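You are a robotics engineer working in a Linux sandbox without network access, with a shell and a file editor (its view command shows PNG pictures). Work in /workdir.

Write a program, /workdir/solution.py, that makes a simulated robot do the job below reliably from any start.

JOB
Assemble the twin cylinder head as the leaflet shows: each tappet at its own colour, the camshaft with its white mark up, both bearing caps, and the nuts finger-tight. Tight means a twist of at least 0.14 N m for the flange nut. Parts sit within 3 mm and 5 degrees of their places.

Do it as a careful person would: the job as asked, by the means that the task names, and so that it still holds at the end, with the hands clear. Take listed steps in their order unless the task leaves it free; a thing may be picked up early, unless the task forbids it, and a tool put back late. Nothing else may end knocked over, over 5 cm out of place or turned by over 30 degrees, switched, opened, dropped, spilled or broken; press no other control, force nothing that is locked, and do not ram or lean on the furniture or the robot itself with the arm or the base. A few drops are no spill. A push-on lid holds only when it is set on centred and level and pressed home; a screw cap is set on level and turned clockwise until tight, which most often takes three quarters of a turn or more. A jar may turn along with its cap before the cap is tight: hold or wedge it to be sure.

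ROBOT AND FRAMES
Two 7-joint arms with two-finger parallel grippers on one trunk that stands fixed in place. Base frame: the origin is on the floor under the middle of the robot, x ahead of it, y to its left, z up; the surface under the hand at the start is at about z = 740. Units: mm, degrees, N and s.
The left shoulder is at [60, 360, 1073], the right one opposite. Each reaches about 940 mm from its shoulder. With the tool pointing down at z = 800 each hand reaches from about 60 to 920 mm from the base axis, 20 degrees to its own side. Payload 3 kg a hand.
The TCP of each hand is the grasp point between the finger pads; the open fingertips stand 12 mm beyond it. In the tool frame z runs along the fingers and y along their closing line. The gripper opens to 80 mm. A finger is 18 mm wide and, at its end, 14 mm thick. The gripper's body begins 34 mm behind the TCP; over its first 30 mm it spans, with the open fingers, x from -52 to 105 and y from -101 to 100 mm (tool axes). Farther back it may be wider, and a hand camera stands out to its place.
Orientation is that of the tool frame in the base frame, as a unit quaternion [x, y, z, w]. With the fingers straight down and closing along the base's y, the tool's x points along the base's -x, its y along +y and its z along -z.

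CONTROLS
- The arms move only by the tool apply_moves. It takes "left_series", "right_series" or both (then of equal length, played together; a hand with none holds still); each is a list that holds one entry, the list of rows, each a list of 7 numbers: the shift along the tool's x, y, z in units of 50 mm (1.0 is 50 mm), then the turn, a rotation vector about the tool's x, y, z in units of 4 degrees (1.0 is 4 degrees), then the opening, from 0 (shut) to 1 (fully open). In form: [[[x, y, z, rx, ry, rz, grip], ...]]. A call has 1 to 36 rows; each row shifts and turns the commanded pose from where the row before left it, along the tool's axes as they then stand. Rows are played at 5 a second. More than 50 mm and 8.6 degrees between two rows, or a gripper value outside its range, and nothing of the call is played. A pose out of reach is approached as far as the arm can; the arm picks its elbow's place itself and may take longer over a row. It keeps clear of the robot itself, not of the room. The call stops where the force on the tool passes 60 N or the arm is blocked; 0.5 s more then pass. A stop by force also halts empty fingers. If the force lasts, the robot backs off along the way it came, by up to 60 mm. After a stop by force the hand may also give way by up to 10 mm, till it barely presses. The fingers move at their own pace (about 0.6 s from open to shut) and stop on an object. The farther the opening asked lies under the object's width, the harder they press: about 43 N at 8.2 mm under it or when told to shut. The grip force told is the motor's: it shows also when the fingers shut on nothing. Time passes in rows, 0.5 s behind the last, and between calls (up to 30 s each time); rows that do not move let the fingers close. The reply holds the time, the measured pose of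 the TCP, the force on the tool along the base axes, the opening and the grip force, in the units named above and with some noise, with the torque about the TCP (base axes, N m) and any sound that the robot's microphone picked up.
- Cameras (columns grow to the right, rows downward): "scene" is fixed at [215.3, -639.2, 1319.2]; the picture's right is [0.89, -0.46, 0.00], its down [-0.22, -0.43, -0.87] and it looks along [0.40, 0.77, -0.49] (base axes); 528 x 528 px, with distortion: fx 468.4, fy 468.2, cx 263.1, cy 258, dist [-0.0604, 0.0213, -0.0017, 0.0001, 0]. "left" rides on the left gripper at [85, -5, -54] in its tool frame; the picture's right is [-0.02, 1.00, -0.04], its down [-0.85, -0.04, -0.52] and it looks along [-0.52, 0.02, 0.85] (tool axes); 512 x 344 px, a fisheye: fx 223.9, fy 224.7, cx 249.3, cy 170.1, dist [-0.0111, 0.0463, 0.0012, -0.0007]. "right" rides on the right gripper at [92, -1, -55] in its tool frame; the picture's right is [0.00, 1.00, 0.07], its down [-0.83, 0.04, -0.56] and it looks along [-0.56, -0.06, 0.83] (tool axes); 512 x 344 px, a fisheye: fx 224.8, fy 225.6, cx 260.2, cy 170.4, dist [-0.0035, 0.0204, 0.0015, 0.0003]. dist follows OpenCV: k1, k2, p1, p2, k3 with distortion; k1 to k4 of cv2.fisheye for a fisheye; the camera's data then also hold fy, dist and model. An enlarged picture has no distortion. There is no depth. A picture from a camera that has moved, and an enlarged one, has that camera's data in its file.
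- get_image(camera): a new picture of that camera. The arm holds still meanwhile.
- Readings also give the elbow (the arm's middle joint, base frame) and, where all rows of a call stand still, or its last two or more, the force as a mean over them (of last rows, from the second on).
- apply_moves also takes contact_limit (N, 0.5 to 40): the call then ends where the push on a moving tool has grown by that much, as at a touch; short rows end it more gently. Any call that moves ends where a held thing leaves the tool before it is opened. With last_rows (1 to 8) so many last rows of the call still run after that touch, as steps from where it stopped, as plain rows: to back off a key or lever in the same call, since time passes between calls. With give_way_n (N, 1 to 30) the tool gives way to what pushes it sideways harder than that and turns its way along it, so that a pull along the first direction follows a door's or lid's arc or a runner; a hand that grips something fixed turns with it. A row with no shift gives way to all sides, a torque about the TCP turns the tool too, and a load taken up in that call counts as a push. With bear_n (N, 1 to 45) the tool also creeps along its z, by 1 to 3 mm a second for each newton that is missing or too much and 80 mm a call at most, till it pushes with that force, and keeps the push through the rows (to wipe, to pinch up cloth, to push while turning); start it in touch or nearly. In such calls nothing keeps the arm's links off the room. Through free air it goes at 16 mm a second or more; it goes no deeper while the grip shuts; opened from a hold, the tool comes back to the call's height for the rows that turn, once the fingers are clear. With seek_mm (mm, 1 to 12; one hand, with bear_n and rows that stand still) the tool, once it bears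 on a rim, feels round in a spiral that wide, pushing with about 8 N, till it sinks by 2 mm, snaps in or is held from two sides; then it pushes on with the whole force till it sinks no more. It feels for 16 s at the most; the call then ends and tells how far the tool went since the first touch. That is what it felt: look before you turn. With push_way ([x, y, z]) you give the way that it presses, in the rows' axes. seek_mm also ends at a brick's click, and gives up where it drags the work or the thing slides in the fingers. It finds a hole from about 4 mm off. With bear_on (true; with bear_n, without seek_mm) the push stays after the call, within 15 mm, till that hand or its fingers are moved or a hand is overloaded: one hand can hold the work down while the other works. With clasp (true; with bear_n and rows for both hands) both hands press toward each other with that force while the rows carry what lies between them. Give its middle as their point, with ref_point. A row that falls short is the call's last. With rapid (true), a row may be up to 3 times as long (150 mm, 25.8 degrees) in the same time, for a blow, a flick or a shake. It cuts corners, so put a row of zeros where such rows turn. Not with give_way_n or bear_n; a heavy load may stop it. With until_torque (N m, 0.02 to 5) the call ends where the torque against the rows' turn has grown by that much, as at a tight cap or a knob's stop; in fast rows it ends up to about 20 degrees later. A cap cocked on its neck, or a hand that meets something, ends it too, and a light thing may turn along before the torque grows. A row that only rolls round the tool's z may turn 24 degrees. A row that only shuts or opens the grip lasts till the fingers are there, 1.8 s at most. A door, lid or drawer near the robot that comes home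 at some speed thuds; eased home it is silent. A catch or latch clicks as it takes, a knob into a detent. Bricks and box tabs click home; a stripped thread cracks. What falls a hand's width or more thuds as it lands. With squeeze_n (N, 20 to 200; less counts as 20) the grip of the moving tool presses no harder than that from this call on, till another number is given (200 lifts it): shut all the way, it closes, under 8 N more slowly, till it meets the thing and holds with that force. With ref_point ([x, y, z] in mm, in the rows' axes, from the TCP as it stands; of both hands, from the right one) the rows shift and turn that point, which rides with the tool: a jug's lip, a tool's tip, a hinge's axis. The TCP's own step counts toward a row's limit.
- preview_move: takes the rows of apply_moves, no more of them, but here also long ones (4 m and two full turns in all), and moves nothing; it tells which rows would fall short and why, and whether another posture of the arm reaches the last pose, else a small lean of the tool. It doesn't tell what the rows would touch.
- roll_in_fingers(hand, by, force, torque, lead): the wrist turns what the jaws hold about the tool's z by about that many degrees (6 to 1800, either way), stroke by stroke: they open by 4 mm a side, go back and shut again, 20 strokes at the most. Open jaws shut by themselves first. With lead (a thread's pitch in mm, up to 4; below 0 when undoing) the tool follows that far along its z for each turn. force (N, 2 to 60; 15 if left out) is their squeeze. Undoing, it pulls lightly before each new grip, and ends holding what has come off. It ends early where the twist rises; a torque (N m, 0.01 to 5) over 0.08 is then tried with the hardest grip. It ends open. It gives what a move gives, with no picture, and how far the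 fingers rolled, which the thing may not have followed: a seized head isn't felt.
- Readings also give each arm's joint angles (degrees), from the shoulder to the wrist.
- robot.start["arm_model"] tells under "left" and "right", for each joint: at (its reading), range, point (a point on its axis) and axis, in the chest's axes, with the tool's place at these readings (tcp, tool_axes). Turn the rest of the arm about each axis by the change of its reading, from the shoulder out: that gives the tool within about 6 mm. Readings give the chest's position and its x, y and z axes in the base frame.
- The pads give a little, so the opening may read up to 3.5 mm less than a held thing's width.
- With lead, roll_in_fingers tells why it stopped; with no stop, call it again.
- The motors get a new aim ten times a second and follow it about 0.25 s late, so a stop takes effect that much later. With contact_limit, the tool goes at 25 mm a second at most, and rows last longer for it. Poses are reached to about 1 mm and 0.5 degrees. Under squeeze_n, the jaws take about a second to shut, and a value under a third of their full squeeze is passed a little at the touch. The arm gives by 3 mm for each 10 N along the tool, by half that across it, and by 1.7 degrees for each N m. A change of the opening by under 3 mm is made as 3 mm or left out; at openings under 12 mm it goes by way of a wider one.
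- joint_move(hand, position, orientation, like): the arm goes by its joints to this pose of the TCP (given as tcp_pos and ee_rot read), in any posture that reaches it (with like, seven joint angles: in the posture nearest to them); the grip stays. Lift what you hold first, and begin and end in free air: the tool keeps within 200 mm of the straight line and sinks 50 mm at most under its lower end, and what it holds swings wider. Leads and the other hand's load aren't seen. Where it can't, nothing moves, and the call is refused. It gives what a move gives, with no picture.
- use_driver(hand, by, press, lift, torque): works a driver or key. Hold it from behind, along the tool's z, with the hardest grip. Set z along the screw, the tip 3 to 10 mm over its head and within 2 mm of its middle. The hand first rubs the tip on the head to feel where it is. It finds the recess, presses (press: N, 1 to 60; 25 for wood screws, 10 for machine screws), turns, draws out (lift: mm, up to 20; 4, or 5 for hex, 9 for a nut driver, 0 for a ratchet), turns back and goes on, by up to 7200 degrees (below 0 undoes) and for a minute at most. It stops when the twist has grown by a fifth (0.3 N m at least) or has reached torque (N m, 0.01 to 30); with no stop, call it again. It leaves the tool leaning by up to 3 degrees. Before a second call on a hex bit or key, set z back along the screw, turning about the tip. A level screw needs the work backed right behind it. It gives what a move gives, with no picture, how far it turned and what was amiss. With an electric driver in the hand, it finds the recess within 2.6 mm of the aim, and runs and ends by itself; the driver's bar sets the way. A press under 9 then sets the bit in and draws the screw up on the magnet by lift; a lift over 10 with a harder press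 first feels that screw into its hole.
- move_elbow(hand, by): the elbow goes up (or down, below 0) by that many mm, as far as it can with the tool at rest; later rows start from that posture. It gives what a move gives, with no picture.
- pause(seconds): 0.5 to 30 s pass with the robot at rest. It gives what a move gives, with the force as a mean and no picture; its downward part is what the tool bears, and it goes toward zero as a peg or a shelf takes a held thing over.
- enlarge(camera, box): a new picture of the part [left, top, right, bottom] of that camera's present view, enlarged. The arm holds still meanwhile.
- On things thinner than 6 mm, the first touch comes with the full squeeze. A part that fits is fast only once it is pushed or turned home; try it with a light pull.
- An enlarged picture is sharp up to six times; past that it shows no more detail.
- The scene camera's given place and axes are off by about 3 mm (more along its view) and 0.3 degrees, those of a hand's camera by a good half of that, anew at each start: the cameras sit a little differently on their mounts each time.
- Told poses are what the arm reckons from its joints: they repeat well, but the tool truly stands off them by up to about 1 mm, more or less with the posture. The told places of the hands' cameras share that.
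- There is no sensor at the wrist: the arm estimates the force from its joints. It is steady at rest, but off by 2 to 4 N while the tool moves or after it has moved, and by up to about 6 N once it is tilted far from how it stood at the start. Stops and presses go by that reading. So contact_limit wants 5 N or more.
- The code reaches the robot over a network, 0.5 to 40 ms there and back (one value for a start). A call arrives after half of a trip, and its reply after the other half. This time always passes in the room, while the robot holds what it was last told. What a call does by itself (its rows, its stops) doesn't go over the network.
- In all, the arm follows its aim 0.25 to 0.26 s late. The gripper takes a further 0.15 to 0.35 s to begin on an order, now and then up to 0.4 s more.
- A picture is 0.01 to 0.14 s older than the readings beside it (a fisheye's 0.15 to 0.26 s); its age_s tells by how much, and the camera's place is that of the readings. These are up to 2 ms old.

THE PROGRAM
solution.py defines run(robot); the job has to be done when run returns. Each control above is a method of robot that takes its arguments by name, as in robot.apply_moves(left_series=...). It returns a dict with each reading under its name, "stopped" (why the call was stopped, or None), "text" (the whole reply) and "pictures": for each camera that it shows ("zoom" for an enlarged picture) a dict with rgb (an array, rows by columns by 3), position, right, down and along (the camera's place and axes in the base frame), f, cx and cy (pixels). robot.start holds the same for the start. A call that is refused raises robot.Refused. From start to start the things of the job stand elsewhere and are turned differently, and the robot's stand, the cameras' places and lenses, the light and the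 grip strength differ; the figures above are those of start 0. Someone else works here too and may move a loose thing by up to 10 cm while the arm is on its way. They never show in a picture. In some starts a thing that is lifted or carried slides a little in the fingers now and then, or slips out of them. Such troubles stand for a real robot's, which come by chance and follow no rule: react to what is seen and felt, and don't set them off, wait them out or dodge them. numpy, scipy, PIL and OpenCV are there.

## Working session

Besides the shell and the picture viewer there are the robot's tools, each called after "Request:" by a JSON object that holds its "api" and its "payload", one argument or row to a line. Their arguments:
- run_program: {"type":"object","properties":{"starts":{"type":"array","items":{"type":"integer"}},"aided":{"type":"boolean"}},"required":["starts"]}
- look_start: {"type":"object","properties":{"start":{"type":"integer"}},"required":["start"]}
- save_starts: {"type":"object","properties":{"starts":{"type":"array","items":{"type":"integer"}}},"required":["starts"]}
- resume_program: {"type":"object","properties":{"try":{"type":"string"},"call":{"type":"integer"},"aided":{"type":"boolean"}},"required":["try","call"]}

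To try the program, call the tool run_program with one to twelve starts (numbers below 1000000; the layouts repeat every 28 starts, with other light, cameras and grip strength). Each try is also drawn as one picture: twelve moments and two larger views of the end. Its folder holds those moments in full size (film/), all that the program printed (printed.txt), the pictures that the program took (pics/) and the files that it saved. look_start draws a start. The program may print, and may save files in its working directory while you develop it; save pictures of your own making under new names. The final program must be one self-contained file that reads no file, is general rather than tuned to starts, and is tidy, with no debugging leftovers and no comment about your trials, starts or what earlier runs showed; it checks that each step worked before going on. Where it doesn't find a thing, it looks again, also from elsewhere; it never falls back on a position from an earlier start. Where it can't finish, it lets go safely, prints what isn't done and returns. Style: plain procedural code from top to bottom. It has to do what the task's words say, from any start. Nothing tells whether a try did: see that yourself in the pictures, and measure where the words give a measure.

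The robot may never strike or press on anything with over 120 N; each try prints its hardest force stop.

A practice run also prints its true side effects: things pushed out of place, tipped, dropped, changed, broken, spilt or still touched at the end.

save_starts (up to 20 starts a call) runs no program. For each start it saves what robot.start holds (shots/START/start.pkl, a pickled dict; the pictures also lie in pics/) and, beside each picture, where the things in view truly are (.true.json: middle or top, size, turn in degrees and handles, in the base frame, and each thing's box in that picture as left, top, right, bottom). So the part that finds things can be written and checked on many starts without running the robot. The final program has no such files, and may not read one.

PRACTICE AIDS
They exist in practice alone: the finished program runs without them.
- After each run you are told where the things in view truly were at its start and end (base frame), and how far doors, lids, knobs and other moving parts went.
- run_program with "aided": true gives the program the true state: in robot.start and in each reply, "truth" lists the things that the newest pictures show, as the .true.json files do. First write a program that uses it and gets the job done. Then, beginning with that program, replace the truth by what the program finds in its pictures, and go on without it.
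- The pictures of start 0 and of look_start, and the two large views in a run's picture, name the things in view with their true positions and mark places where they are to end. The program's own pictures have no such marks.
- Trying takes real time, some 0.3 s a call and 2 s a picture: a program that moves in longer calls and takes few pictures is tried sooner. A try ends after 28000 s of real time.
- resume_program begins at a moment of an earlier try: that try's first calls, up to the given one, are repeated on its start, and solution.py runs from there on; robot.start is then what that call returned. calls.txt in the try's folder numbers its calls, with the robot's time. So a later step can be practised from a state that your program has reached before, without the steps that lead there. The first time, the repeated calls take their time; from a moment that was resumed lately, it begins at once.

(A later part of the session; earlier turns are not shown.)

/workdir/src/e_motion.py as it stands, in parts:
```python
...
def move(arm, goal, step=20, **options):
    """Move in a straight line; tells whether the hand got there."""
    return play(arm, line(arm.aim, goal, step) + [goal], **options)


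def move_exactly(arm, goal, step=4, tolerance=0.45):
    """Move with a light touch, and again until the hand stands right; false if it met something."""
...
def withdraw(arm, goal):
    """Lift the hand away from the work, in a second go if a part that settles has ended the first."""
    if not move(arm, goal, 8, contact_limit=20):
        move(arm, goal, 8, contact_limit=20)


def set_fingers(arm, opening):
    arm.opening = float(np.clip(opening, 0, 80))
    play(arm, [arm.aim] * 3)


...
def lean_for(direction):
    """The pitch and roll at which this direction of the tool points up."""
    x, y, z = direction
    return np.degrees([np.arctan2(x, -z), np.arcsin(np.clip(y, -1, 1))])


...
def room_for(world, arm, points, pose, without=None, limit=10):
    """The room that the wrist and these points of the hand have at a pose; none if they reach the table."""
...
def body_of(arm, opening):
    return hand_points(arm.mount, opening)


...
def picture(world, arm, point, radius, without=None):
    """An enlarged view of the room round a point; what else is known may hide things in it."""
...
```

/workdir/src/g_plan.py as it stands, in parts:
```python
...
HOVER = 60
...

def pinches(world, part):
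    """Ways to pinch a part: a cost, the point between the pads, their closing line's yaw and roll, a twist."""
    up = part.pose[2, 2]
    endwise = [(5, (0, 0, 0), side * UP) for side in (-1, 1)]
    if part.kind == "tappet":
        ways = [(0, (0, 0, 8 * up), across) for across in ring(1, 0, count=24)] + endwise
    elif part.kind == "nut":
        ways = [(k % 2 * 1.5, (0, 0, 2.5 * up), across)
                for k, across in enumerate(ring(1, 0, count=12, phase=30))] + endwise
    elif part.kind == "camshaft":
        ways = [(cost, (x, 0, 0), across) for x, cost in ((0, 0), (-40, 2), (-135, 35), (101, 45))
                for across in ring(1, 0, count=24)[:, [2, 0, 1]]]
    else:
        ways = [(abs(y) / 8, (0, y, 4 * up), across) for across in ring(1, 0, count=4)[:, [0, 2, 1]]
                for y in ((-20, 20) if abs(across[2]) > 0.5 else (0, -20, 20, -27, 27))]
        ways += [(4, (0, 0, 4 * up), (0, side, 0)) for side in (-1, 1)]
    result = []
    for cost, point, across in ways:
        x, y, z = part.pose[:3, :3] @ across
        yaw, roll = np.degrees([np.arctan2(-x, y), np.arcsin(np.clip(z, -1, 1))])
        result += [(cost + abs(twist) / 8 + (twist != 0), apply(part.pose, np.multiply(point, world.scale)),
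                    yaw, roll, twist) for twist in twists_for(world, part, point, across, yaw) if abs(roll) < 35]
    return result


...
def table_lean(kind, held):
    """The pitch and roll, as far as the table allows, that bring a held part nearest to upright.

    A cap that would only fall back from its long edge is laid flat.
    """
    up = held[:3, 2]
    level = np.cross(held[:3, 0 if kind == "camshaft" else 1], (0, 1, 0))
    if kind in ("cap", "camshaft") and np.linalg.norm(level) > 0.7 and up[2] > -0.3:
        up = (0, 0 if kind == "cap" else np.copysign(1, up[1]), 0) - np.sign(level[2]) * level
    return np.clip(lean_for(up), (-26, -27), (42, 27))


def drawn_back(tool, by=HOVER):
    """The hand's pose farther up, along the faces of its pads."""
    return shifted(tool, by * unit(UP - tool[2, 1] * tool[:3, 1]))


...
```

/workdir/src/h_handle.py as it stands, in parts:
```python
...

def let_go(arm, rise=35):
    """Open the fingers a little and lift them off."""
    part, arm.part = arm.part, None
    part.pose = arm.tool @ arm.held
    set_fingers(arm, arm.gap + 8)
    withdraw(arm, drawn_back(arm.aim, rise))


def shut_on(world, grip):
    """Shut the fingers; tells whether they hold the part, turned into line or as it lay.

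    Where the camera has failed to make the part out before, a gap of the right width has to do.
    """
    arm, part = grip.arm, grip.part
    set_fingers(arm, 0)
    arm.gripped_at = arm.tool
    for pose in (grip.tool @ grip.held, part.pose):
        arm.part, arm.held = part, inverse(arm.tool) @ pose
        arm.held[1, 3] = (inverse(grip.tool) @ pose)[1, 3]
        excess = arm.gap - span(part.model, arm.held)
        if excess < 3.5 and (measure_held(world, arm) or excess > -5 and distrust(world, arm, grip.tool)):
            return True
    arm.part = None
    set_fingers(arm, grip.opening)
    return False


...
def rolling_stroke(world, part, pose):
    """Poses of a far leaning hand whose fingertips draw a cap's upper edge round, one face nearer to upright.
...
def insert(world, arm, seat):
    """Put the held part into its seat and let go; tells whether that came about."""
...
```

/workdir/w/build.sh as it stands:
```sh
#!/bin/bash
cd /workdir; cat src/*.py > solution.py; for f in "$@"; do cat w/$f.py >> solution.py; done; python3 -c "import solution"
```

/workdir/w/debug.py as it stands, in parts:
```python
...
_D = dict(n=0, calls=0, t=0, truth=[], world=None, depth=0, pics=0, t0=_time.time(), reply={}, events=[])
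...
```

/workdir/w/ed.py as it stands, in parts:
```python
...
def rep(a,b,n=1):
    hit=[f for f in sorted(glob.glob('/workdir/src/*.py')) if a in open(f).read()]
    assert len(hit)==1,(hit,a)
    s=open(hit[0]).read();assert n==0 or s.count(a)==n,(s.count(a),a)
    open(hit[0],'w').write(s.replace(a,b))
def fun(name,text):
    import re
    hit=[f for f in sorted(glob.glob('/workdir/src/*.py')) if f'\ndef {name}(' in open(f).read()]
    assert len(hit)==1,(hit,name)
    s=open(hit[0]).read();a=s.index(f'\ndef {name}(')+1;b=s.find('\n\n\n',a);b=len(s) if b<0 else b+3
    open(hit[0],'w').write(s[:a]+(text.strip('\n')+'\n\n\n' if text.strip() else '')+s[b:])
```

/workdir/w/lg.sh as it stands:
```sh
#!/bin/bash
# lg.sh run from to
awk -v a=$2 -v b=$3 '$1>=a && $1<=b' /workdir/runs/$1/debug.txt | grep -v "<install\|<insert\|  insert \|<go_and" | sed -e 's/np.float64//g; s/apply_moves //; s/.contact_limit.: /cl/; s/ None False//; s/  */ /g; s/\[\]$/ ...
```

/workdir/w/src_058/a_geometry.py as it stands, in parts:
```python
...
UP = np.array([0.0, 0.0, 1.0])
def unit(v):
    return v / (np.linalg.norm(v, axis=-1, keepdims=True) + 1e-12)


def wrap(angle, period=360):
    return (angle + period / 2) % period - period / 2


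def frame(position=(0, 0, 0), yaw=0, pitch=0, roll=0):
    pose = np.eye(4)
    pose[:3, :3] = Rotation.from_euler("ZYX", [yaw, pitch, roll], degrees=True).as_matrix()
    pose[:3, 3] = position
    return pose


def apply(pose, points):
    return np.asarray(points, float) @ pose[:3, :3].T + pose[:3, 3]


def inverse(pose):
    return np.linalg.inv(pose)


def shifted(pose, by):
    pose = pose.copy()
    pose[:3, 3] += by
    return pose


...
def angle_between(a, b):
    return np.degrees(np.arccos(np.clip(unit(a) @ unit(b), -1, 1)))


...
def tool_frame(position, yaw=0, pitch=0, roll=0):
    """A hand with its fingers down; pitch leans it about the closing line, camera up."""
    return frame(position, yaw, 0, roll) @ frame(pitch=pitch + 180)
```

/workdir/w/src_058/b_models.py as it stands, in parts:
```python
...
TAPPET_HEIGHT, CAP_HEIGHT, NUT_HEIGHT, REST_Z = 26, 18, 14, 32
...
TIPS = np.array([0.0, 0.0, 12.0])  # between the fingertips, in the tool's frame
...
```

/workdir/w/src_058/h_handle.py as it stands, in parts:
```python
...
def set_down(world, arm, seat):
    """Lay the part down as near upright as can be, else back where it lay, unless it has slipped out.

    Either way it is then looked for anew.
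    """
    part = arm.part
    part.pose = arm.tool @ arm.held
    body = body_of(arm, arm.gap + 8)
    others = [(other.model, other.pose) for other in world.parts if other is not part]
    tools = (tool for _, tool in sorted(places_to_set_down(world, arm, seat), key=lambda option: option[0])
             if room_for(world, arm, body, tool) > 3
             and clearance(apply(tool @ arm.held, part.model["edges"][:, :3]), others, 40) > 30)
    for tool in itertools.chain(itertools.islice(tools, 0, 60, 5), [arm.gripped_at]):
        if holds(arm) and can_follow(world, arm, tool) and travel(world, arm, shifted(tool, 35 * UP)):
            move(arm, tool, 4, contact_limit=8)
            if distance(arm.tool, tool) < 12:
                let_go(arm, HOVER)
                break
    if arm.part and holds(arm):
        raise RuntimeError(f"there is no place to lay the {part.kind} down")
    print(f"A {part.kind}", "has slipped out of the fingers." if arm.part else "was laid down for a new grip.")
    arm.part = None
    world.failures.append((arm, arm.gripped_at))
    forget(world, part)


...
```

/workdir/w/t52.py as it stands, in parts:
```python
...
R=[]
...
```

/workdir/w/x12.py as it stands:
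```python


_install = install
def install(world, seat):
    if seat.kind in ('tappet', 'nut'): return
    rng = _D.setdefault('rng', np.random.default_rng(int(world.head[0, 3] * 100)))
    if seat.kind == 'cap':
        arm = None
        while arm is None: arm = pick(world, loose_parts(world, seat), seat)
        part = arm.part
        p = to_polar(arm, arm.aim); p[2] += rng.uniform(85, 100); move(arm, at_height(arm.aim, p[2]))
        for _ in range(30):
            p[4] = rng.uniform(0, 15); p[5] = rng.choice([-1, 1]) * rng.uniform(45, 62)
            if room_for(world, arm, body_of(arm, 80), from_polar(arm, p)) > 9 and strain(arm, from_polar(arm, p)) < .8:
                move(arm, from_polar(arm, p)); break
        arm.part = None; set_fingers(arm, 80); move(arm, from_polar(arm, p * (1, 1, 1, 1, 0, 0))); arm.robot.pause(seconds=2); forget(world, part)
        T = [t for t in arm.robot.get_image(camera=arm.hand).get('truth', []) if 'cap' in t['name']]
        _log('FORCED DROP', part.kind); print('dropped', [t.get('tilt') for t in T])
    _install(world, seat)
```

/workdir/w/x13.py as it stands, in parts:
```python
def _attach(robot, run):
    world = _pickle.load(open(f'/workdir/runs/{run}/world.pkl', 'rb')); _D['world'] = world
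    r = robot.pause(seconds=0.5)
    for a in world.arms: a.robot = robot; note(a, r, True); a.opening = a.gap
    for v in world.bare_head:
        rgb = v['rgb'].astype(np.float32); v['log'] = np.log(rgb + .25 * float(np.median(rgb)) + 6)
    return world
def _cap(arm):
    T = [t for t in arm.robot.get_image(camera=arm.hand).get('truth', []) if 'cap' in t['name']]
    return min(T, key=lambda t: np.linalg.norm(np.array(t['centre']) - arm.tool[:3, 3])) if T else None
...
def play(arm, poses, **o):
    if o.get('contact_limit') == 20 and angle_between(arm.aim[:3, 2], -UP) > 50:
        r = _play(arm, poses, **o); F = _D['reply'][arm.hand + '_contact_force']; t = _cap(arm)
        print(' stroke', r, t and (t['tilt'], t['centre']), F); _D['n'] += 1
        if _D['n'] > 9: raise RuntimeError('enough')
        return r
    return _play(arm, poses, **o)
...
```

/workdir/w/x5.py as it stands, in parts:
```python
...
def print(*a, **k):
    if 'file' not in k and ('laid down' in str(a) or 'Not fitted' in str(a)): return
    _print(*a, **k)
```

Request:
{"api": "resume_program", "payload": {
  "try": "059_start412",
  "call": 115,
  "aided": true
}}

```text
start 412: the program ran to its end; ended at 415 s after 101 calls; force stops 0; side effects: ch cap0 is still touched; picture: runs/061_start412/film.png
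truly, at the start (base frame, mm): red tappet middle [484.0, 466.0, 749.0], turned 44.0 degrees; yellow tappet middle [599.0, 623.0, 749.0], turned 161.0 degrees; green tappet middle [591.0, 486.0, 749.0], turned 67.0 degrees; blue tappet middle [476.0, 397.0, 749.0], turned -35.0 degrees; camshaft middle [544.0, 202.0, 770.0], turned -85.0 degrees; bearing cap middle [682.0, -61.0, 744.0], turned -59.0 degrees; bearing cap middle [881.0, -159.0, 744.0], turned 11.0 degrees; flange nut middle [583.0, -74.0, 742.0], turned 97.0 degrees; flange nut middle [519.0, -152.0, 742.0], turned 134.0 degrees; flange nut middle [568.0, 38.0, 742.0], turned -103.0 degrees; flange nut middle [552.0, -49.0, 742.0], turned -176.0 degrees
truly, at the end (base frame, mm): red tappet middle [484.0, 466.0, 749.0], turned 44.0 degrees; yellow tappet middle [599.0, 623.0, 749.0], turned 161.0 degrees; green tappet middle [591.0, 486.0, 749.0], turned 67.0 degrees; blue tappet middle [476.0, 397.0, 749.0], turned -35.0 degrees; camshaft middle [723.0, 218.0, 861.0], turned -85.0 degrees; bearing cap middle [652.0, -181.0, 745.0], turned 95.0 degrees; bearing cap middle [881.0, -159.0, 744.0], turned 11.0 degrees; flange nut middle [583.0, -74.0, 742.0], turned 97.0 degrees; flange nut middle [519.0, -152.0, 742.0], turned 134.0 degrees; flange nut middle [568.0, 38.0, 742.0], turned -103.0 degrees; flange nut middle [552.0, -49.0, 742.0], turned -176.0 degrees
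 stroke True (90, [620.0, -201.0, 745.0]) [1.7, 0.0, 6.8]
 stroke True (90, [620.0, -201.0, 745.0]) [2.2, -1.6, 2.2]
 stroke True (90, [620.0, -201.0, 745.0]) [2.7, -0.8, 0.8]
A cap was laid down for a new grip.
 stroke True (90, [618.0, -200.0, 745.0]) [1.9, -1.1, 4.5]
 stroke True (90, [618.0, -199.0, 745.0]) [2.0, -0.4, 0.9]
 stroke True (90, [618.0, -199.0, 745.0]) [1.0, -0.8, 1.6]
A cap was laid down for a new grip.
 stroke True (90, [659.0, -189.0, 745.0]) [2.6, -0.4, 3.1]
 stroke True (90, [659.0, -189.0, 745.0]) [1.7, 0.1, 0.6]
 stroke True (90, [659.0, -189.0, 745.0]) [2.0, -0.7, 0.7]
A cap was laid down for a new grip.
 stroke True (90, [652.0, -181.0, 745.0]) [1.9, -1.8, 6.2]
  File "solution.py", line 2208, in play
    if _D['n'] > 9: raise RuntimeError('enough')
                    ^^^^^^^^^^^^^^^^^^^^^^^^^^^^
RuntimeError: enough

TRUE tap4 424.4/0 cam1 1.6/1 cap2 325.9/90 nut4 344.2/0
real 194 cpu 29 line_up@14 line_up@39 line_up@64 line_up@89
```

```bash
cd /workdir && w/lg.sh 061_start412 12 32 200 | grep -v "identify\|survey\|go_and_see"; ls runs/061_start412/pics | head -30; sed -n 1,5p runs/061_start412/calls.txt;  sed -n 130,142p runs/061_start412/calls.txt | cut -c1-100
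```

```text
 13 247 shut 19.2 60.3
 14 247 refit cap 0.68 (([-1.,-0.07,0.64]),([0.27,0.14,-0.38]))
 14 247 measure_held right -> True 
 14 247 <pick -> right [4.8s]
 14 247 line_up right seat
 14 247 <line_up -> None 
 14 247 set_down right seat
 16 252 travel right P([ 640. -200. 784.6] y-0.0 t179.3) -> True 
 17 255 * {cl8} [640.4, -200.6, 749.7] F [-0.1, 0.7, -1.1] gap 19.2 
 19 260 * {cl20} [640.4, -200.5, 809.5] F [0.2, 0.4, -1.0] gap 27.4 
 21 266 travel right P([ 619.4 -212.3 810.6] y-90.0 t123.0) -> True 
 22 271 * {cl20} [620.0, -212.6, 770.3] F [1.7, 0.0, 6.8] gap 27.4 
 24 274 * {cl20} [619.4, -230.2, 761.1] F [2.2, -1.6, 2.2] gap 27.4 
 26 276 * {cl20} [619.3, -252.4, 776.4] F [2.7, -0.8, 0.8] gap 27.4 
 27 276 forget {cap P([ 619.4 -200.9 745.6] y90.1 t90.5) False None} -> None 
 27 276 <set_down -> None 
 29 280 travel right P([ 668.1 -237.5 1073.7] y-40.0 t156.0) -> True 
 31 280 pick ({cap P([ 880.3 -158.2 744. ] y11.1 t0.2) False None},{cap P([ 619.7 -200.5 745.2] y90.4 t90.0) False None}) seat
 32 280 plan_grip ({cap P([ 880.3 -158.2 744. ] y11.1 t0.2) False None},{cap P([ 619.7 -200.5 745.2] y90.4 t90.0) False None}) seat -> right P([ 641.2 -200.3 749.7] y0.4 t180.0) w29.3 c43.7 [2.6s]
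148_zoom.json
148_zoom.png
149_zoom.json
149_zoom.png
153_zoom.json
153_zoom.png
159_zoom.json
159_zoom.png
169_right.json
169_right.png
172_right.json
172_right.png
174_right.json
174_right.png
177_zoom.json
177_zoom.png
178_zoom.json
178_zoom.png
181_zoom.json
181_zoom.png
187_zoom.json
187_zoom.png
197_right.json
197_right.png
199_right.json
199_right.png
201_right.json
201_right.png
205_zoom.json
205_zoom.png
1 0.0 s get_image
2 0.1 s get_image
3 0.1 s enlarge
4 1.2 s apply_moves
5 1.2 s enlarge
130 247.2 s preview_move
131 251.7 s apply_moves
132 255.2 s apply_moves
133 256.7 s apply_moves
134 260.3 s apply_moves
135 260.4 s preview_move
136 265.7 s apply_moves
137 270.8 s apply_moves
138 270.8 s get_image
139 274.2 s apply_moves
140 274.2 s get_image
141 276.2 s apply_moves
142 276.2 s get_image
```

```bash
cd /workdir && cat > w/x14.py <<'E'


def _run(robot):
    world = _attach(robot, '059_start412'); arm = world.arms[1]
    pose = frame((619.7, -200.9, world.table + 10.7), 0) @ frame(yaw=90) @ frame(pitch=90)
    print(pose[:3, 2])
    part = SimpleNamespace(kind='cap', model=world.models['cap'], pose=pose)
    for p in rolling_stroke(world, part, pose)[1:]:
        move(arm, p, 3); t = _cap(arm)
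        print(apply(arm.tool, (-9, 0, 12)).round(1), t['tilt'], t['centre'], _D['reply']['right_contact_force'])
        if len(_last) < 1: picture(world, arm, pose[:3, 3], 45)
E
w/build.sh debug x13 x14
```

```text
(no output)
```

Request:
{"api": "resume_program", "payload": {
  "try": "061_start412",
  "call": 136,
  "aided": true
}}

```text
start 412: the program ran to its end; ended at 289 s after 37 calls; force stops 0; side effects: none; picture: runs/062_start412/film.png
truly, at the start (base frame, mm): red tappet middle [484.0, 466.0, 749.0], turned 44.0 degrees; yellow tappet middle [599.0, 623.0, 749.0], turned 161.0 degrees; green tappet middle [591.0, 486.0, 749.0], turned 67.0 degrees; blue tappet middle [476.0, 397.0, 749.0], turned -35.0 degrees; camshaft middle [544.0, 202.0, 770.0], turned -85.0 degrees; bearing cap middle [682.0, -61.0, 744.0], turned -59.0 degrees; bearing cap middle [881.0, -159.0, 744.0], turned 11.0 degrees; flange nut middle [583.0, -74.0, 742.0], turned 97.0 degrees; flange nut middle [519.0, -152.0, 742.0], turned 134.0 degrees; flange nut middle [568.0, 38.0, 742.0], turned -103.0 degrees; flange nut middle [552.0, -49.0, 742.0], turned -176.0 degrees
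truly, at the end (base frame, mm): red tappet middle [484.0, 466.0, 749.0], turned 44.0 degrees; yellow tappet middle [599.0, 623.0, 749.0], turned 161.0 degrees; green tappet middle [591.0, 486.0, 749.0], turned 67.0 degrees; blue tappet middle [476.0, 397.0, 749.0], turned -35.0 degrees; camshaft middle [723.0, 218.0, 861.0], turned -85.0 degrees; bearing cap middle [620.0, -200.0, 745.0], turned 88.0 degrees; bearing cap middle [881.0, -159.0, 744.0], turned 11.0 degrees; flange nut middle [583.0, -74.0, 742.0], turned 97.0 degrees; flange nut middle [519.0, -152.0, 742.0], turned 134.0 degrees; flange nut middle [568.0, 38.0, 742.0], turned -103.0 degrees; flange nut middle [552.0, -49.0, 742.0], turned -176.0 degrees
[0. 1. 0.]
[ 620.1 -207.7  756.1] 90 [620.0, -201.0, 745.0] [2.0, -1.6, 6.3]
[ 620.4 -208.5  756. ] 90 [620.0, -201.0, 745.0] [1.7, -1.0, 8.6]
[ 619.6 -209.8  756.1] 90 [620.0, -201.0, 745.0] [2.7, 0.8, 9.5]
[ 619.8 -211.8  753.3] 90 [621.0, -201.0, 745.0] [2.4, -1.9, 8.4]
[ 618.7 -212.   752.3] 90 [620.0, -200.0, 745.0] [2.3, -1.2, 3.4]
[ 620.  -213.9  753.1] 90 [620.0, -200.0, 745.0] [1.3, -0.1, 1.7]
[ 619.3 -215.2  753.1] 90 [620.0, -200.0, 745.0] [0.7, 0.3, 1.5]
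[ 619.7 -216.3  753.1] 90 [620.0, -200.0, 745.0] [1.4, 0.1, 2.3]
[ 620.  -218.1  752.9] 90 [620.0, -200.0, 745.0] [1.8, -1.5, 1.5]
[ 619.5 -218.9  753.1] 90 [620.0, -200.0, 745.0] [2.3, -1.2, 1.7]
[ 619.  -220.2  751.9] 90 [620.0, -200.0, 745.0] [1.7, -1.7, 1.0]
[ 620.2 -221.9  750.5] 90 [620.0, -200.0, 745.0] [1.6, -0.6, 0.4]
[ 619.7 -222.5  750.7] 90 [620.0, -200.0, 745.0] [1.5, -0.3, 1.0]
[ 619.2 -223.7  749.6] 90 [620.0, -200.0, 745.0] [1.4, 0.2, 1.5]
[ 619.7 -225.3  748.6] 90 [620.0, -200.0, 745.0] [3.0, -0.4, 1.3]
[ 619.6 -246.3  763.4] 90 [620.0, -200.0, 745.0] [1.8, -0.6, 1.8]
TRUE tap4 424.4/0 cam1 1.6/1 cap2 346.3/90 nut4 344.2/0
real 66 cpu 1
```

```bash
cd /workdir && cat > w/x14.py <<'E'


def _run(robot):
    world = _attach(robot, '059_start412'); arm = world.arms[1]
    pose = frame((619.7, -200.9, world.table + 10.7), 0) @ frame(yaw=90) @ frame(pitch=90)
    def show(s):
        t = _cap(arm); print(s, t['tilt'], t['centre'], t['foot_top_z'], 'gap', arm.gap, _D['reply']['right_contact_force'], _D['reply']['right_finger_force'])
    w, h = 19.3, 21.4
    way = np.array([0, -1., 0])
    for delta, depth, r, sq in ((24, 2.5, 33, 200), (24, 2.5, 33, 20), (18, 2.5, 38, 20)):
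        t = _cap(arm)
        if t['tilt'] != 90: break
        c = np.array(t['centre']); c[2] = world.table
        sd, cd = np.sin(np.radians(delta)), np.cos(np.radians(delta))
        g = (w + depth * sd) / cd
        mid = c + way * (w / 2 + depth * sd - g / 2 * cd) + UP * (h - depth * cd - g / 2 * sd) + (21, 0, 0)
        tool = tool_frame(mid, 0, 0, -delta) @ frame(-TIPS)
        print(tool[:3, 2], g)
        arm.opening = g + 5
        move(arm, shifted(tool, 50 * UP), 10); move_exactly(arm, shifted(tool, 20 * UP)); move_exactly(arm, tool); show('down')
        arm.opening = 0; play(arm, [arm.aim] * 8, squeeze_n=sq); show('shut')
        move(arm, shifted(tool, 25 * UP), 8); show('lift')
        held = inverse(tool) @ shifted(pose, (c - pose[:3, 3]) * (1, 1, 0))
        t2 = tool_frame(mid, 0, 0, r) @ frame(-TIPS)
        low = min(apply(t2 @ held, world.models['cap']['corners'])[:, 2].min(), apply(t2, body_of(arm, arm.gap + 8))[:, 2].min() - 2)
        t2 = shifted(t2, (world.table - low) * UP)
        move(arm, shifted(t2, 20 * UP), 8); show('rolled'); move(arm, t2, 4, contact_limit=8); show('lowered')
        set_fingers(arm, arm.gap + 8); show('open'); withdraw(arm, drawn_back(arm.aim)); show('off')
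E
w/build.sh debug x13 x14
```

```text
(no output)
```

Request:
{"api": "resume_program", "payload": {
  "try": "061_start412",
  "call": 136,
  "aided": true
}}

```text
start 412: the program ran to its end; ended at 292 s after 22 calls; force stops 0; side effects: none; picture: runs/063_start412/film.png
truly, at the start (base frame, mm): red tappet middle [484.0, 466.0, 749.0], turned 44.0 degrees; yellow tappet middle [599.0, 623.0, 749.0], turned 161.0 degrees; green tappet middle [591.0, 486.0, 749.0], turned 67.0 degrees; blue tappet middle [476.0, 397.0, 749.0], turned -35.0 degrees; camshaft middle [544.0, 202.0, 770.0], turned -85.0 degrees; bearing cap middle [682.0, -61.0, 744.0], turned -59.0 degrees; bearing cap middle [881.0, -159.0, 744.0], turned 11.0 degrees; flange nut middle [583.0, -74.0, 742.0], turned 97.0 degrees; flange nut middle [519.0, -152.0, 742.0], turned 134.0 degrees; flange nut middle [568.0, 38.0, 742.0], turned -103.0 degrees; flange nut middle [552.0, -49.0, 742.0], turned -176.0 degrees
truly, at the end (base frame, mm): red tappet middle [484.0, 466.0, 749.0], turned 44.0 degrees; yellow tappet middle [599.0, 623.0, 749.0], turned 161.0 degrees; green tappet middle [591.0, 486.0, 749.0], turned 67.0 degrees; blue tappet middle [476.0, 397.0, 749.0], turned -35.0 degrees; camshaft middle [723.0, 218.0, 861.0], turned -85.0 degrees; bearing cap middle [619.0, -205.0, 744.0], turned 94.0 degrees; bearing cap middle [881.0, -159.0, 744.0], turned 11.0 degrees; flange nut middle [583.0, -74.0, 742.0], turned 97.0 degrees; flange nut middle [519.0, -152.0, 742.0], turned 134.0 degrees; flange nut middle [568.0, 38.0, 742.0], turned -103.0 degrees; flange nut middle [552.0, -49.0, 742.0], turned -176.0 degrees
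[ 0.   -0.41 -0.91] 22.239551888438044
down 90 [620.0, -201.0, 745.0] [735.0, 756.0] gap 27.4 [0.5, 1.7, 0.3] 0.1
shut 99 [621.0, -202.0, 747.0] [735.0, 759.0] gap 19.2 [0.4, 2.1, 6.4] 60.2
lift 101 [620.0, -203.0, 767.0] [755.0, 779.0] gap 19.2 [0.4, 0.3, -2.2] 60.6
rolled 44 [620.0, -198.0, 769.0] [755.0, 784.0] gap 19.2 [1.3, -1.0, 0.3] 59.6
lowered 44 [620.0, -198.0, 749.0] [735.0, 764.0] gap 19.2 [1.8, -0.6, -1.3] 60.5
open 33 [620.0, -200.0, 749.0] [735.0, 763.0] gap 27.1 [2.0, -0.1, 1.0] 0.1
off 0 [619.0, -205.0, 744.0] [735.0, 754.0] gap 27.1 [1.5, 0.0, 0.3] 0.1
TRUE tap4 424.4/0 cam1 1.6/1 cap2 351.4/0 nut4 344.2/0
real 28 cpu 0
```

```bash
cd /workdir && cat > w/x14.py <<'E'


def _run(robot):
    world = _attach(robot, '059_start412'); arm = world.arms[1]
    w, h = 19.3, 21.4
    for delta, depth, sq in ((24, 2.5, 20), (24, 1.5, 20), (24, 4, 20), (18, 2.5, 20), (18, 4, 20), (18, 5.5, 20), (18, 4, 200), (18, 2.5, 200), (12, 4, 200), (12, 6, 200)):
        t = _cap(arm)
        if t['tilt'] != 90: break
        yaw = wrap(t['yaw'] - 90, 180); R = frame(yaw=yaw)[:3, :3]; way = -R[:, 1]
        c = np.array(t['centre']); c[2] = world.table
        sd, cd = np.sin(np.radians(delta)), np.cos(np.radians(delta))
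        g = (w + depth * sd) / cd
        mid = c + way * (w / 2 + depth * sd - g / 2 * cd) + UP * (h - depth * cd - g / 2 * sd) + 21 * R[:, 0]
        tool = tool_frame(mid, yaw, 0, -delta) @ frame(-TIPS)
        arm.opening = g + 5
        move(arm, shifted(tool, 40 * UP), 10); move_exactly(arm, shifted(tool, 20 * UP)); ok = move_exactly(arm, tool)
        arm.opening = 0; play(arm, [arm.aim] * 8, squeeze_n=sq); a = _cap(arm)['tilt']
        move(arm, shifted(tool, 25 * UP), 8); b = _cap(arm); robot.pause(seconds=10); c = _cap(arm)
        print(delta, depth, sq, ok, 'tilt', a, b['tilt'], c['tilt'], 'kept', 90 + delta - c['tilt'], c['foot_top_z'], arm.gap, _D['reply']['right_finger_force'])
        move(arm, shifted(tool, UP), 6, contact_limit=8); set_fingers(arm, 29); withdraw(arm, drawn_back(arm.aim, 35))
E
w/build.sh debug x13 x14
```

```text
(no output)
```

Request:
{"api": "resume_program", "payload": {
  "try": "061_start412",
  "call": 136,
  "aided": true
}}

```text
start 412: the program ran to its end; ended at 554 s after 152 calls; force stops 0; side effects: none; picture: runs/064_start412/film.png
truly, at the start (base frame, mm): red tappet middle [484.0, 466.0, 749.0], turned 44.0 degrees; yellow tappet middle [599.0, 623.0, 749.0], turned 161.0 degrees; green tappet middle [591.0, 486.0, 749.0], turned 67.0 degrees; blue tappet middle [476.0, 397.0, 749.0], turned -35.0 degrees; camshaft middle [544.0, 202.0, 770.0], turned -85.0 degrees; bearing cap middle [682.0, -61.0, 744.0], turned -59.0 degrees; bearing cap middle [881.0, -159.0, 744.0], turned 11.0 degrees; flange nut middle [583.0, -74.0, 742.0], turned 97.0 degrees; flange nut middle [519.0, -152.0, 742.0], turned 134.0 degrees; flange nut middle [568.0, 38.0, 742.0], turned -103.0 degrees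; flange nut middle [552.0, -49.0, 742.0], turned -176.0 degrees
truly, at the end (base frame, mm): red tappet middle [484.0, 466.0, 749.0], turned 44.0 degrees; yellow tappet middle [599.0, 623.0, 749.0], turned 161.0 degrees; green tappet middle [591.0, 486.0, 749.0], turned 67.0 degrees; blue tappet middle [476.0, 397.0, 749.0], turned -35.0 degrees; camshaft middle [723.0, 218.0, 861.0], turned -85.0 degrees; bearing cap middle [620.0, -218.0, 745.0], turned 75.0 degrees; bearing cap middle [881.0, -159.0, 744.0], turned 11.0 degrees; flange nut middle [583.0, -74.0, 742.0], turned 97.0 degrees; flange nut middle [519.0, -152.0, 742.0], turned 134.0 degrees; flange nut middle [568.0, 38.0, 742.0], turned -103.0 degrees; flange nut middle [552.0, -49.0, 742.0], turned -176.0 degrees
24 2.5 20 True tilt 91 96 96 kept 18 [758.0, 781.0] 20.4 16.7
24 1.5 20 True tilt 95 95 95 kept 19 [757.0, 780.0] 20.4 17.0
24 4 20 True tilt 94 95 95 kept 19 [757.0, 780.0] 21.1 16.4
18 2.5 20 True tilt 90 90 91 kept 17 [760.0, 781.0] 20.4 17.7
18 4 20 True tilt 92 93 93 kept 15 [757.0, 780.0] 20.4 17.0
18 5.5 20 True tilt 93 94 94 kept 14 [759.0, 782.0] 20.9 16.3
18 4 200 True tilt 99 100 100 kept 8 [756.0, 780.0] 19.0 59.8
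18 2.5 200 True tilt 94 94 95 kept 13 [757.0, 779.0] 19.2 59.7
12 4 200 True tilt 93 93 93 kept 9 [758.0, 781.0] 19.0 59.8
12 6 200 True tilt 97 97 97 kept 5 [756.0, 780.0] 18.7 59.9
TRUE tap4 424.4/0 cam1 1.6/1 cap2 362.1/90 nut4 344.2/0
real 222 cpu 1
```

```bash
cd /workdir && cp w/src_058/g_plan.py w/src_058/h_handle.py src/ && python3 - <<'E'
import sys; sys.path.insert(0,'w')
from ed import *
rep('''        ways += [(4, (0, 0, 4 * up), (0, side, 0)) for side in (-1, 1)]
''','''        ways += [(4, (0, 0, 4 * up), (0, side, 0)) for side in (-1, 1)]
    if is_toppled_cap(part):
        # Held aslant by an upper edge, it can be rolled past its tipping point before the palm meets the table.
        top = np.round(part.pose[2, :3]) * (10, 0, CAP_HEIGHT / 2)
        ways += [(0, apply(frame((0, y, 0), pitch=slant / 2), top), unit(apply(frame(pitch=slant + side), top)))
                 for y, slant, side in itertools.product((-20, 20), (-23, 23), (-90, 90)) if top.any()]
''')
rep('''def pinches(world, part):''','''def is_toppled_cap(part):
    return part.kind == "cap" and part.pose[2, 2] < 0.5


def pinches(world, part):''')
rep('''    return np.clip(lean_for(up), (-26, -27), (42, 27))
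''','''    roll = 34 if kind == "cap" else 27
    return np.clip(lean_for(up), (-26, -roll), (42, roll))
''')
fun('let_go','''def let_go(arm, rise=35):
    """Open the fingers a little and lift them off."""
    part, arm.part = arm.part, None
    part.pose = arm.tool @ arm.held
    set_fingers(arm, arm.gap + 8)
    withdraw(arm, drawn_back(arm.aim, rise))
''')
rep('''             if room_for(world, arm, body, tool) > 3
''','''             if all(room_for(world, arm, body, drawn_back(tool, by)) > 3 for by in (0, HOVER / 2, HOVER))
''')
fun('set_fingers','''def set_fingers(arm, opening, **options):
    arm.opening = float(np.clip(opening, 0, 80))
    play(arm, [arm.aim] * 3, **options)


def shut_fingers(arm, gently=False):
    set_fingers(arm, 0, squeeze_n=20 if gently else 200)
''')
rep('''    set_fingers(arm, 0)
    arm.gripped_at''','''    shut_fingers(arm, gently=is_toppled_cap(part))
    arm.gripped_at''')
rep('set_fingers(arm, 0)\n','shut_fingers(arm)\n',0)
E
grep -n "shut_fingers" src/*.py
cat >> w/x12.py <<'E'
_sd = set_down
def set_down(world, arm, seat):
    _D['n'] += 1
    if _D['n'] > 12: raise RuntimeError('enough')
    t = angle_between(arm.part.pose[:3, 2], UP); h = angle_between(arm.held[:3, 2], -UP); g = arm.gap
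    _sd(world, arm, seat); print('   was %.0f held %.0f gap %.1f' % (t, h, g), end=' | ')
E
sed -i 's/rng.uniform(45, 62)/rng.uniform(52, 66)/' w/x12.py; w/build.sh debug quick x12
```

```text
src/e_motion.py:102:def shut_fingers(arm, gently=False):
src/h_handle.py:69:    shut_fingers(arm, gently=is_toppled_cap(part))
src/h_handle.py:253:    shut_fingers(arm)
src/h_handle.py:321:        shut_fingers(arm)
```

Request:
{"api": "run_program", "payload": {
  "starts": [392,396,397,412,420,424,425,427],
  "aided": true
}}

```text
start 392: the program ran to its end; ended at 104 s after 67 calls; force stops 0; side effects: none; picture: runs/065_start392/film.png
truly, at the start (base frame, mm): red tappet middle [542.0, 429.0, 754.0], turned 46.0 degrees; yellow tappet middle [489.0, 508.0, 754.0], turned -53.0 degrees; green tappet middle [624.0, 403.0, 754.0], turned 122.0 degrees; blue tappet middle [566.0, 330.0, 754.0], turned -146.0 degrees; camshaft middle [493.0, 134.0, 775.0], turned -95.0 degrees; bearing cap middle [655.0, -123.0, 750.0], turned -148.0 degrees; bearing cap middle [662.0, -261.0, 750.0], turned 98.0 degrees; flange nut middle [445.0, -126.0, 748.0], turned -157.0 degrees; flange nut middle [449.0, -187.0, 748.0], turned 12.0 degrees; flange nut middle [512.0, -41.0, 748.0], turned 15.0 degrees; flange nut middle [547.0, -198.0, 748.0], turned 101.0 degrees
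truly, at the end (base frame, mm): red tappet middle [542.0, 429.0, 754.0], turned 46.0 degrees; yellow tappet middle [489.0, 508.0, 754.0], turned -53.0 degrees; green tappet middle [624.0, 403.0, 754.0], turned 122.0 degrees; blue tappet middle [566.0, 330.0, 754.0], turned -146.0 degrees; camshaft middle [493.0, 134.0, 775.0], turned -95.0 degrees; bearing cap middle [655.0, -123.0, 750.0], turned -148.0 degrees; bearing cap middle [662.0, -261.0, 750.0], turned 98.0 degrees; flange nut middle [445.0, -126.0, 748.0], turned -157.0 degrees; flange nut middle [449.0, -187.0, 748.0], turned 12.0 degrees; flange nut middle [512.0, -41.0, 748.0], turned 15.0 degrees; flange nut middle [547.0, -198.0, 748.0], turned 101.0 degrees
  File "solution.py", line 989, in shut_fingers
    set_fingers(arm, 0, squeeze_n=20 if gently else 200)
    ~~~~~~~~~~~^^^^^^^^^^^^^^^^^^^^^^^^^^^^^^^^^^^^^^^^^
TypeError: set_fingers() got an unexpected keyword argument 'squeeze_n'

TRUE tap4 434.3/0 cam1 202.0/0 cap2 292.9/0 nut4 304.0/0
real 180 cpu 44

start 396: the program ran to its end; ended at 106 s after 72 calls; force stops 0; side effects: none; picture: runs/065_start396/film.png
truly, at the start (base frame, mm): red tappet middle [446.0, 315.0, 748.0], turned -48.0 degrees; yellow tappet middle [399.0, 47.0, 748.0], turned 115.0 degrees; green tappet middle [511.0, 170.0, 748.0], turned -72.0 degrees; blue tappet middle [440.0, 173.0, 748.0], turned 15.0 degrees; camshaft middle [338.0, -19.0, 769.0], turned -95.0 degrees; bearing cap middle [648.0, -156.0, 744.0], turned -168.0 degrees; bearing cap middle [578.0, -307.0, 744.0], turned 167.0 degrees; flange nut middle [413.0, -253.0, 742.0], turned 57.0 degrees; flange nut middle [430.0, -299.0, 742.0], turned 140.0 degrees;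 flange nut middle [331.0, -304.0, 742.0], turned 34.0 degrees; flange nut middle [482.0, -327.0, 742.0], turned 178.0 degrees; leaflet middle [808.0, -228.0, 869.0], turned -102.0 degrees; cam lube tub middle [848.0, -540.0, 786.0], turned -80.0 degrees
truly, at the end (base frame, mm): red tappet middle [446.0, 315.0, 748.0], turned -48.0 degrees; yellow tappet middle [399.0, 47.0, 748.0], turned 115.0 degrees; green tappet middle [511.0, 170.0, 748.0], turned -72.0 degrees; blue tappet middle [440.0, 173.0, 748.0], turned 15.0 degrees; camshaft middle [338.0, -19.0, 769.0], turned -95.0 degrees; bearing cap middle [648.0, -156.0, 744.0], turned -168.0 degrees; bearing cap middle [578.0, -307.0, 744.0], turned 167.0 degrees; flange nut middle [413.0, -253.0, 742.0], turned 57.0 degrees; flange nut middle [430.0, -299.0, 742.0], turned 140.0 degrees; flange nut middle [331.0, -304.0, 742.0], turned 34.0 degrees; flange nut middle [482.0, -327.0, 742.0], turned 178.0 degrees
  File "solution.py", line 989, in shut_fingers
    set_fingers(arm, 0, squeeze_n=20 if gently else 200)
    ~~~~~~~~~~~^^^^^^^^^^^^^^^^^^^^^^^^^^^^^^^^^^^^^^^^^
TypeError: set_fingers() got an unexpected keyword argument 'squeeze_n'

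TRUE tap4 320.2/0 cam1 199.4/0 cap2 214.7/0 nut4 260.7/0
real 183 cpu 45

start 397: the program ran to its end; ended at 103 s after 65 calls; force stops 0; side effects: none; picture: runs/065_start397/film.png
truly, at the start (base frame, mm): red tappet middle [500.0, 197.0, 745.0], turned -166.0 degrees; yellow tappet middle [624.0, 120.0, 745.0], turned -79.0 degrees; green tappet middle [570.0, 198.0, 745.0], turned 159.0 degrees; blue tappet middle [379.0, 214.0, 745.0], turned 101.0 degrees; camshaft middle [399.0, -58.0, 767.0], turned -97.0 degrees; bearing cap middle [574.0, -330.0, 741.0], turned 150.0 degrees; bearing cap middle [495.0, -452.0, 741.0], turned -35.0 degrees; flange nut middle [433.0, -193.0, 739.0], turned 155.0 degrees; flange nut middle [309.0, -325.0, 739.0], turned 114.0 degrees; flange nut middle [330.0, -246.0, 739.0], turned -23.0 degrees; flange nut middle [379.0, -264.0, 739.0], turned 177.0 degrees; leaflet middle [848.0, -157.0, 874.0], turned -83.0 degrees
truly, at the end (base frame, mm): red tappet middle [500.0, 197.0, 745.0], turned -166.0 degrees; yellow tappet middle [624.0, 120.0, 745.0], turned -79.0 degrees; green tappet middle [570.0, 198.0, 745.0], turned 159.0 degrees; blue tappet middle [379.0, 214.0, 745.0], turned 101.0 degrees; camshaft middle [399.0, -58.0, 767.0], turned -97.0 degrees; bearing cap middle [574.0, -330.0, 741.0], turned 150.0 degrees; bearing cap middle [495.0, -452.0, 741.0], turned -35.0 degrees; flange nut middle [433.0, -193.0, 739.0], turned 155.0 degrees; flange nut middle [309.0, -325.0, 739.0], turned 114.0 degrees; flange nut middle [330.0, -246.0, 739.0], turned -23.0 degrees; flange nut middle [379.0, -264.0, 739.0], turned 177.0 degrees
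  File "solution.py", line 989, in shut_fingers
    set_fingers(arm, 0, squeeze_n=20 if gently else 200)
    ~~~~~~~~~~~^^^^^^^^^^^^^^^^^^^^^^^^^^^^^^^^^^^^^^^^^
TypeError: set_fingers() got an unexpected keyword argument 'squeeze_n'

TRUE tap4 423.6/0 cam1 199.8/0 cap2 295.0/0 nut4 298.4/0
real 167 cpu 38

start 412: the program ran to its end; ended at 107 s after 66 calls; force stops 0; side effects: none; picture: runs/065_start412/film.png
truly, at the start (base frame, mm): red tappet middle [484.0, 466.0, 749.0], turned 44.0 degrees; yellow tappet middle [599.0, 623.0, 749.0], turned 161.0 degrees; green tappet middle [591.0, 486.0, 749.0], turned 67.0 degrees; blue tappet middle [476.0, 397.0, 749.0], turned -35.0 degrees; camshaft middle [544.0, 202.0, 770.0], turned -85.0 degrees; bearing cap middle [682.0, -61.0, 744.0], turned -59.0 degrees; bearing cap middle [881.0, -159.0, 744.0], turned 11.0 degrees; flange nut middle [583.0, -74.0, 742.0], turned 97.0 degrees; flange nut middle [519.0, -152.0, 742.0], turned 134.0 degrees; flange nut middle [568.0, 38.0, 742.0], turned -103.0 degrees; flange nut middle [552.0, -49.0, 742.0], turned -176.0 degrees
truly, at the end (base frame, mm): red tappet middle [484.0, 466.0, 749.0], turned 44.0 degrees; yellow tappet middle [599.0, 623.0, 749.0], turned 161.0 degrees; blue tappet middle [476.0, 397.0, 749.0], turned -35.0 degrees; camshaft middle [544.0, 202.0, 770.0], turned -85.0 degrees; bearing cap middle [682.0, -61.0, 744.0], turned -59.0 degrees; bearing cap middle [881.0, -159.0, 744.0], turned 11.0 degrees; flange nut middle [583.0, -74.0, 742.0], turned 97.0 degrees; flange nut middle [519.0, -152.0, 742.0], turned 134.0 degrees; flange nut middle [568.0, 38.0, 742.0], turned -103.0 degrees; flange nut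 middle [552.0, -49.0, 742.0], turned -176.0 degrees; leaflet middle [953.0, 194.0, 876.0], turned -90.0 degrees
  File "solution.py", line 989, in shut_fingers
    set_fingers(arm, 0, squeeze_n=20 if gently else 200)
    ~~~~~~~~~~~^^^^^^^^^^^^^^^^^^^^^^^^^^^^^^^^^^^^^^^^^
TypeError: set_fingers() got an unexpected keyword argument 'squeeze_n'

TRUE tap4 424.3/0 cam1 200.8/0 cap2 325.9/0 nut4 344.3/0
real 181 cpu 41

start 420: the program ran to its end; ended at 106 s after 69 calls; force stops 0; side effects: none; picture: runs/065_start420/film.png
truly, at the start (base frame, mm): red tappet middle [542.0, 429.0, 754.0], turned 46.0 degrees; yellow tappet middle [489.0, 509.0, 754.0], turned -53.0 degrees; green tappet middle [624.0, 403.0, 754.0], turned 122.0 degrees; blue tappet middle [566.0, 330.0, 754.0], turned -146.0 degrees; camshaft middle [493.0, 134.0, 775.0], turned -95.0 degrees; bearing cap middle [656.0, -123.0, 750.0], turned -148.0 degrees; bearing cap middle [662.0, -261.0, 750.0], turned 98.0 degrees; flange nut middle [445.0, -126.0, 748.0], turned -157.0 degrees; flange nut middle [449.0, -187.0, 748.0], turned 12.0 degrees; flange nut middle [512.0, -41.0, 748.0], turned 15.0 degrees; flange nut middle [547.0, -198.0, 748.0], turned 101.0 degrees
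truly, at the end (base frame, mm): red tappet middle [542.0, 429.0, 754.0], turned 46.0 degrees; yellow tappet middle [489.0, 509.0, 754.0], turned -53.0 degrees; green tappet middle [624.0, 403.0, 754.0], turned 122.0 degrees; blue tappet middle [566.0, 330.0, 754.0], turned -146.0 degrees; camshaft middle [493.0, 134.0, 775.0], turned -95.0 degrees; bearing cap middle [656.0, -123.0, 750.0], turned -148.0 degrees; bearing cap middle [662.0, -261.0, 750.0], turned 98.0 degrees; flange nut middle [445.0, -126.0, 748.0], turned -157.0 degrees; flange nut middle [449.0, -187.0, 748.0], turned 12.0 degrees; flange nut middle [512.0, -41.0, 748.0], turned 15.0 degrees; flange nut middle [547.0, -198.0, 748.0], turned 101.0 degrees
  File "solution.py", line 989, in shut_fingers
    set_fingers(arm, 0, squeeze_n=20 if gently else 200)
    ~~~~~~~~~~~^^^^^^^^^^^^^^^^^^^^^^^^^^^^^^^^^^^^^^^^^
TypeError: set_fingers() got an unexpected keyword argument 'squeeze_n'

TRUE tap4 433.1/0 cam1 199.6/0 cap2 293.0/0 nut4 302.9/0
real 190 cpu 48

start 424: the program ran to its end; ended at 119 s after 78 calls; force stops 0; side effects: none; picture: runs/065_start424/film.png
truly, at the start (base frame, mm): red tappet middle [446.0, 315.0, 748.0], turned -48.0 degrees; yellow tappet middle [399.0, 47.0, 748.0], turned 115.0 degrees; green tappet middle [511.0, 170.0, 748.0], turned -72.0 degrees; blue tappet middle [440.0, 173.0, 748.0], turned 15.0 degrees; camshaft middle [338.0, -19.0, 769.0], turned -95.0 degrees; bearing cap middle [648.0, -156.0, 744.0], turned -168.0 degrees; bearing cap middle [578.0, -307.0, 744.0], turned 167.0 degrees; flange nut middle [413.0, -253.0, 742.0], turned 57.0 degrees; flange nut middle [430.0, -299.0, 742.0], turned 140.0 degrees;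 flange nut middle [331.0, -304.0, 742.0], turned 34.0 degrees; flange nut middle [482.0, -327.0, 742.0], turned 178.0 degrees; leaflet middle [808.0, -228.0, 869.0], turned -102.0 degrees
truly, at the end (base frame, mm): red tappet middle [446.0, 315.0, 748.0], turned -48.0 degrees; yellow tappet middle [399.0, 47.0, 748.0], turned 115.0 degrees; green tappet middle [511.0, 170.0, 748.0], turned -72.0 degrees; blue tappet middle [440.0, 173.0, 748.0], turned 15.0 degrees; camshaft middle [338.0, -19.0, 769.0], turned -95.0 degrees; bearing cap middle [648.0, -156.0, 744.0], turned -168.0 degrees; bearing cap middle [578.0, -307.0, 744.0], turned 167.0 degrees; flange nut middle [413.0, -253.0, 742.0], turned 57.0 degrees; flange nut middle [430.0, -299.0, 742.0], turned 140.0 degrees; flange nut middle [331.0, -304.0, 742.0], turned 34.0 degrees; flange nut middle [482.0, -327.0, 742.0], turned 178.0 degrees
  File "solution.py", line 989, in shut_fingers
    set_fingers(arm, 0, squeeze_n=20 if gently else 200)
    ~~~~~~~~~~~^^^^^^^^^^^^^^^^^^^^^^^^^^^^^^^^^^^^^^^^^
TypeError: set_fingers() got an unexpected keyword argument 'squeeze_n'

TRUE tap4 322.1/0 cam1 198.3/0 cap2 212.8/0 nut4 258.3/0
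real 211 cpu 55

start 425: the program ran to its end; ended at 109 s after 67 calls; force stops 0; side effects: none; picture: runs/065_start425/film.png
truly, at the start (base frame, mm): red tappet middle [500.0, 197.0, 745.0], turned -166.0 degrees; yellow tappet middle [624.0, 120.0, 745.0], turned -79.0 degrees; green tappet middle [571.0, 198.0, 745.0], turned 159.0 degrees; blue tappet middle [380.0, 214.0, 745.0], turned 101.0 degrees; camshaft middle [399.0, -58.0, 767.0], turned -97.0 degrees; bearing cap middle [574.0, -330.0, 741.0], turned 150.0 degrees; bearing cap middle [495.0, -452.0, 741.0], turned -35.0 degrees; flange nut middle [433.0, -194.0, 739.0], turned 155.0 degrees; flange nut middle [308.0, -325.0, 739.0], turned 114.0 degrees; flange nut middle [330.0, -246.0, 739.0], turned -23.0 degrees; flange nut middle [379.0, -264.0, 739.0], turned 177.0 degrees
truly, at the end (base frame, mm): red tappet middle [500.0, 197.0, 745.0], turned -166.0 degrees; yellow tappet middle [624.0, 120.0, 745.0], turned -79.0 degrees; green tappet middle [571.0, 198.0, 745.0], turned 159.0 degrees; blue tappet middle [380.0, 214.0, 745.0], turned 101.0 degrees; camshaft middle [399.0, -58.0, 767.0], turned -97.0 degrees; bearing cap middle [574.0, -330.0, 741.0], turned 150.0 degrees; bearing cap middle [495.0, -452.0, 741.0], turned -35.0 degrees; flange nut middle [433.0, -194.0, 739.0], turned 155.0 degrees; flange nut middle [308.0, -325.0, 739.0], turned 114.0 degrees; flange nut middle [330.0, -246.0, 739.0], turned -23.0 degrees; flange nut middle [379.0, -264.0, 739.0], turned 177.0 degrees
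  File "solution.py", line 989, in shut_fingers
    set_fingers(arm, 0, squeeze_n=20 if gently else 200)
    ~~~~~~~~~~~^^^^^^^^^^^^^^^^^^^^^^^^^^^^^^^^^^^^^^^^^
TypeError: set_fingers() got an unexpected keyword argument 'squeeze_n'

TRUE tap4 426.2/0 cam1 202.5/0 cap2 294.1/0 nut4 300.5/0
real 181 cpu 43

start 427: the program ran to its end; ended at 121 s after 69 calls; force stops 0; side effects: none; picture: runs/065_start427/film.png
truly, at the start (base frame, mm): red tappet middle [747.0, 303.0, 744.0], turned -12.0 degrees; yellow tappet middle [664.0, 363.0, 744.0], turned -150.0 degrees; green tappet middle [587.0, 248.0, 744.0], turned 165.0 degrees; blue tappet middle [520.0, 221.0, 744.0], turned -64.0 degrees; camshaft middle [544.0, 23.0, 766.0], turned -95.0 degrees; bearing cap middle [782.0, -264.0, 740.0], turned 121.0 degrees; bearing cap middle [528.0, -358.0, 740.0], turned 116.0 degrees; flange nut middle [498.0, -235.0, 738.0], turned 77.0 degrees; flange nut middle [609.0, -405.0, 738.0], turned 87.0 degrees; flange nut middle [671.0, -278.0, 738.0], turned 99.0 degrees; flange nut middle [622.0, -340.0, 738.0], turned 107.0 degrees
truly, at the end (base frame, mm): red tappet middle [747.0, 303.0, 744.0], turned -12.0 degrees; yellow tappet middle [664.0, 363.0, 744.0], turned -150.0 degrees; green tappet middle [587.0, 248.0, 744.0], turned 165.0 degrees; blue tappet middle [520.0, 221.0, 744.0], turned -64.0 degrees; camshaft middle [544.0, 23.0, 766.0], turned -95.0 degrees; bearing cap middle [782.0, -264.0, 740.0], turned 121.0 degrees; bearing cap middle [528.0, -358.0, 740.0], turned 116.0 degrees; flange nut middle [498.0, -235.0, 738.0], turned 77.0 degrees; flange nut middle [609.0, -405.0, 738.0], turned 87.0 degrees; flange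 nut middle [671.0, -278.0, 738.0], turned 99.0 degrees; flange nut middle [622.0, -340.0, 738.0], turned 107.0 degrees; leaflet middle [980.0, -81.0, 865.0], turned -87.0 degrees
  File "solution.py", line 989, in shut_fingers
    set_fingers(arm, 0, squeeze_n=20 if gently else 200)
    ~~~~~~~~~~~^^^^^^^^^^^^^^^^^^^^^^^^^^^^^^^^^^^^^^^^^
TypeError: set_fingers() got an unexpected keyword argument 'squeeze_n'

TRUE tap4 365.2/0 cam1 201.6/0 cap2 334.0/0 nut4 340.3/0
real 191 cpu 43
```

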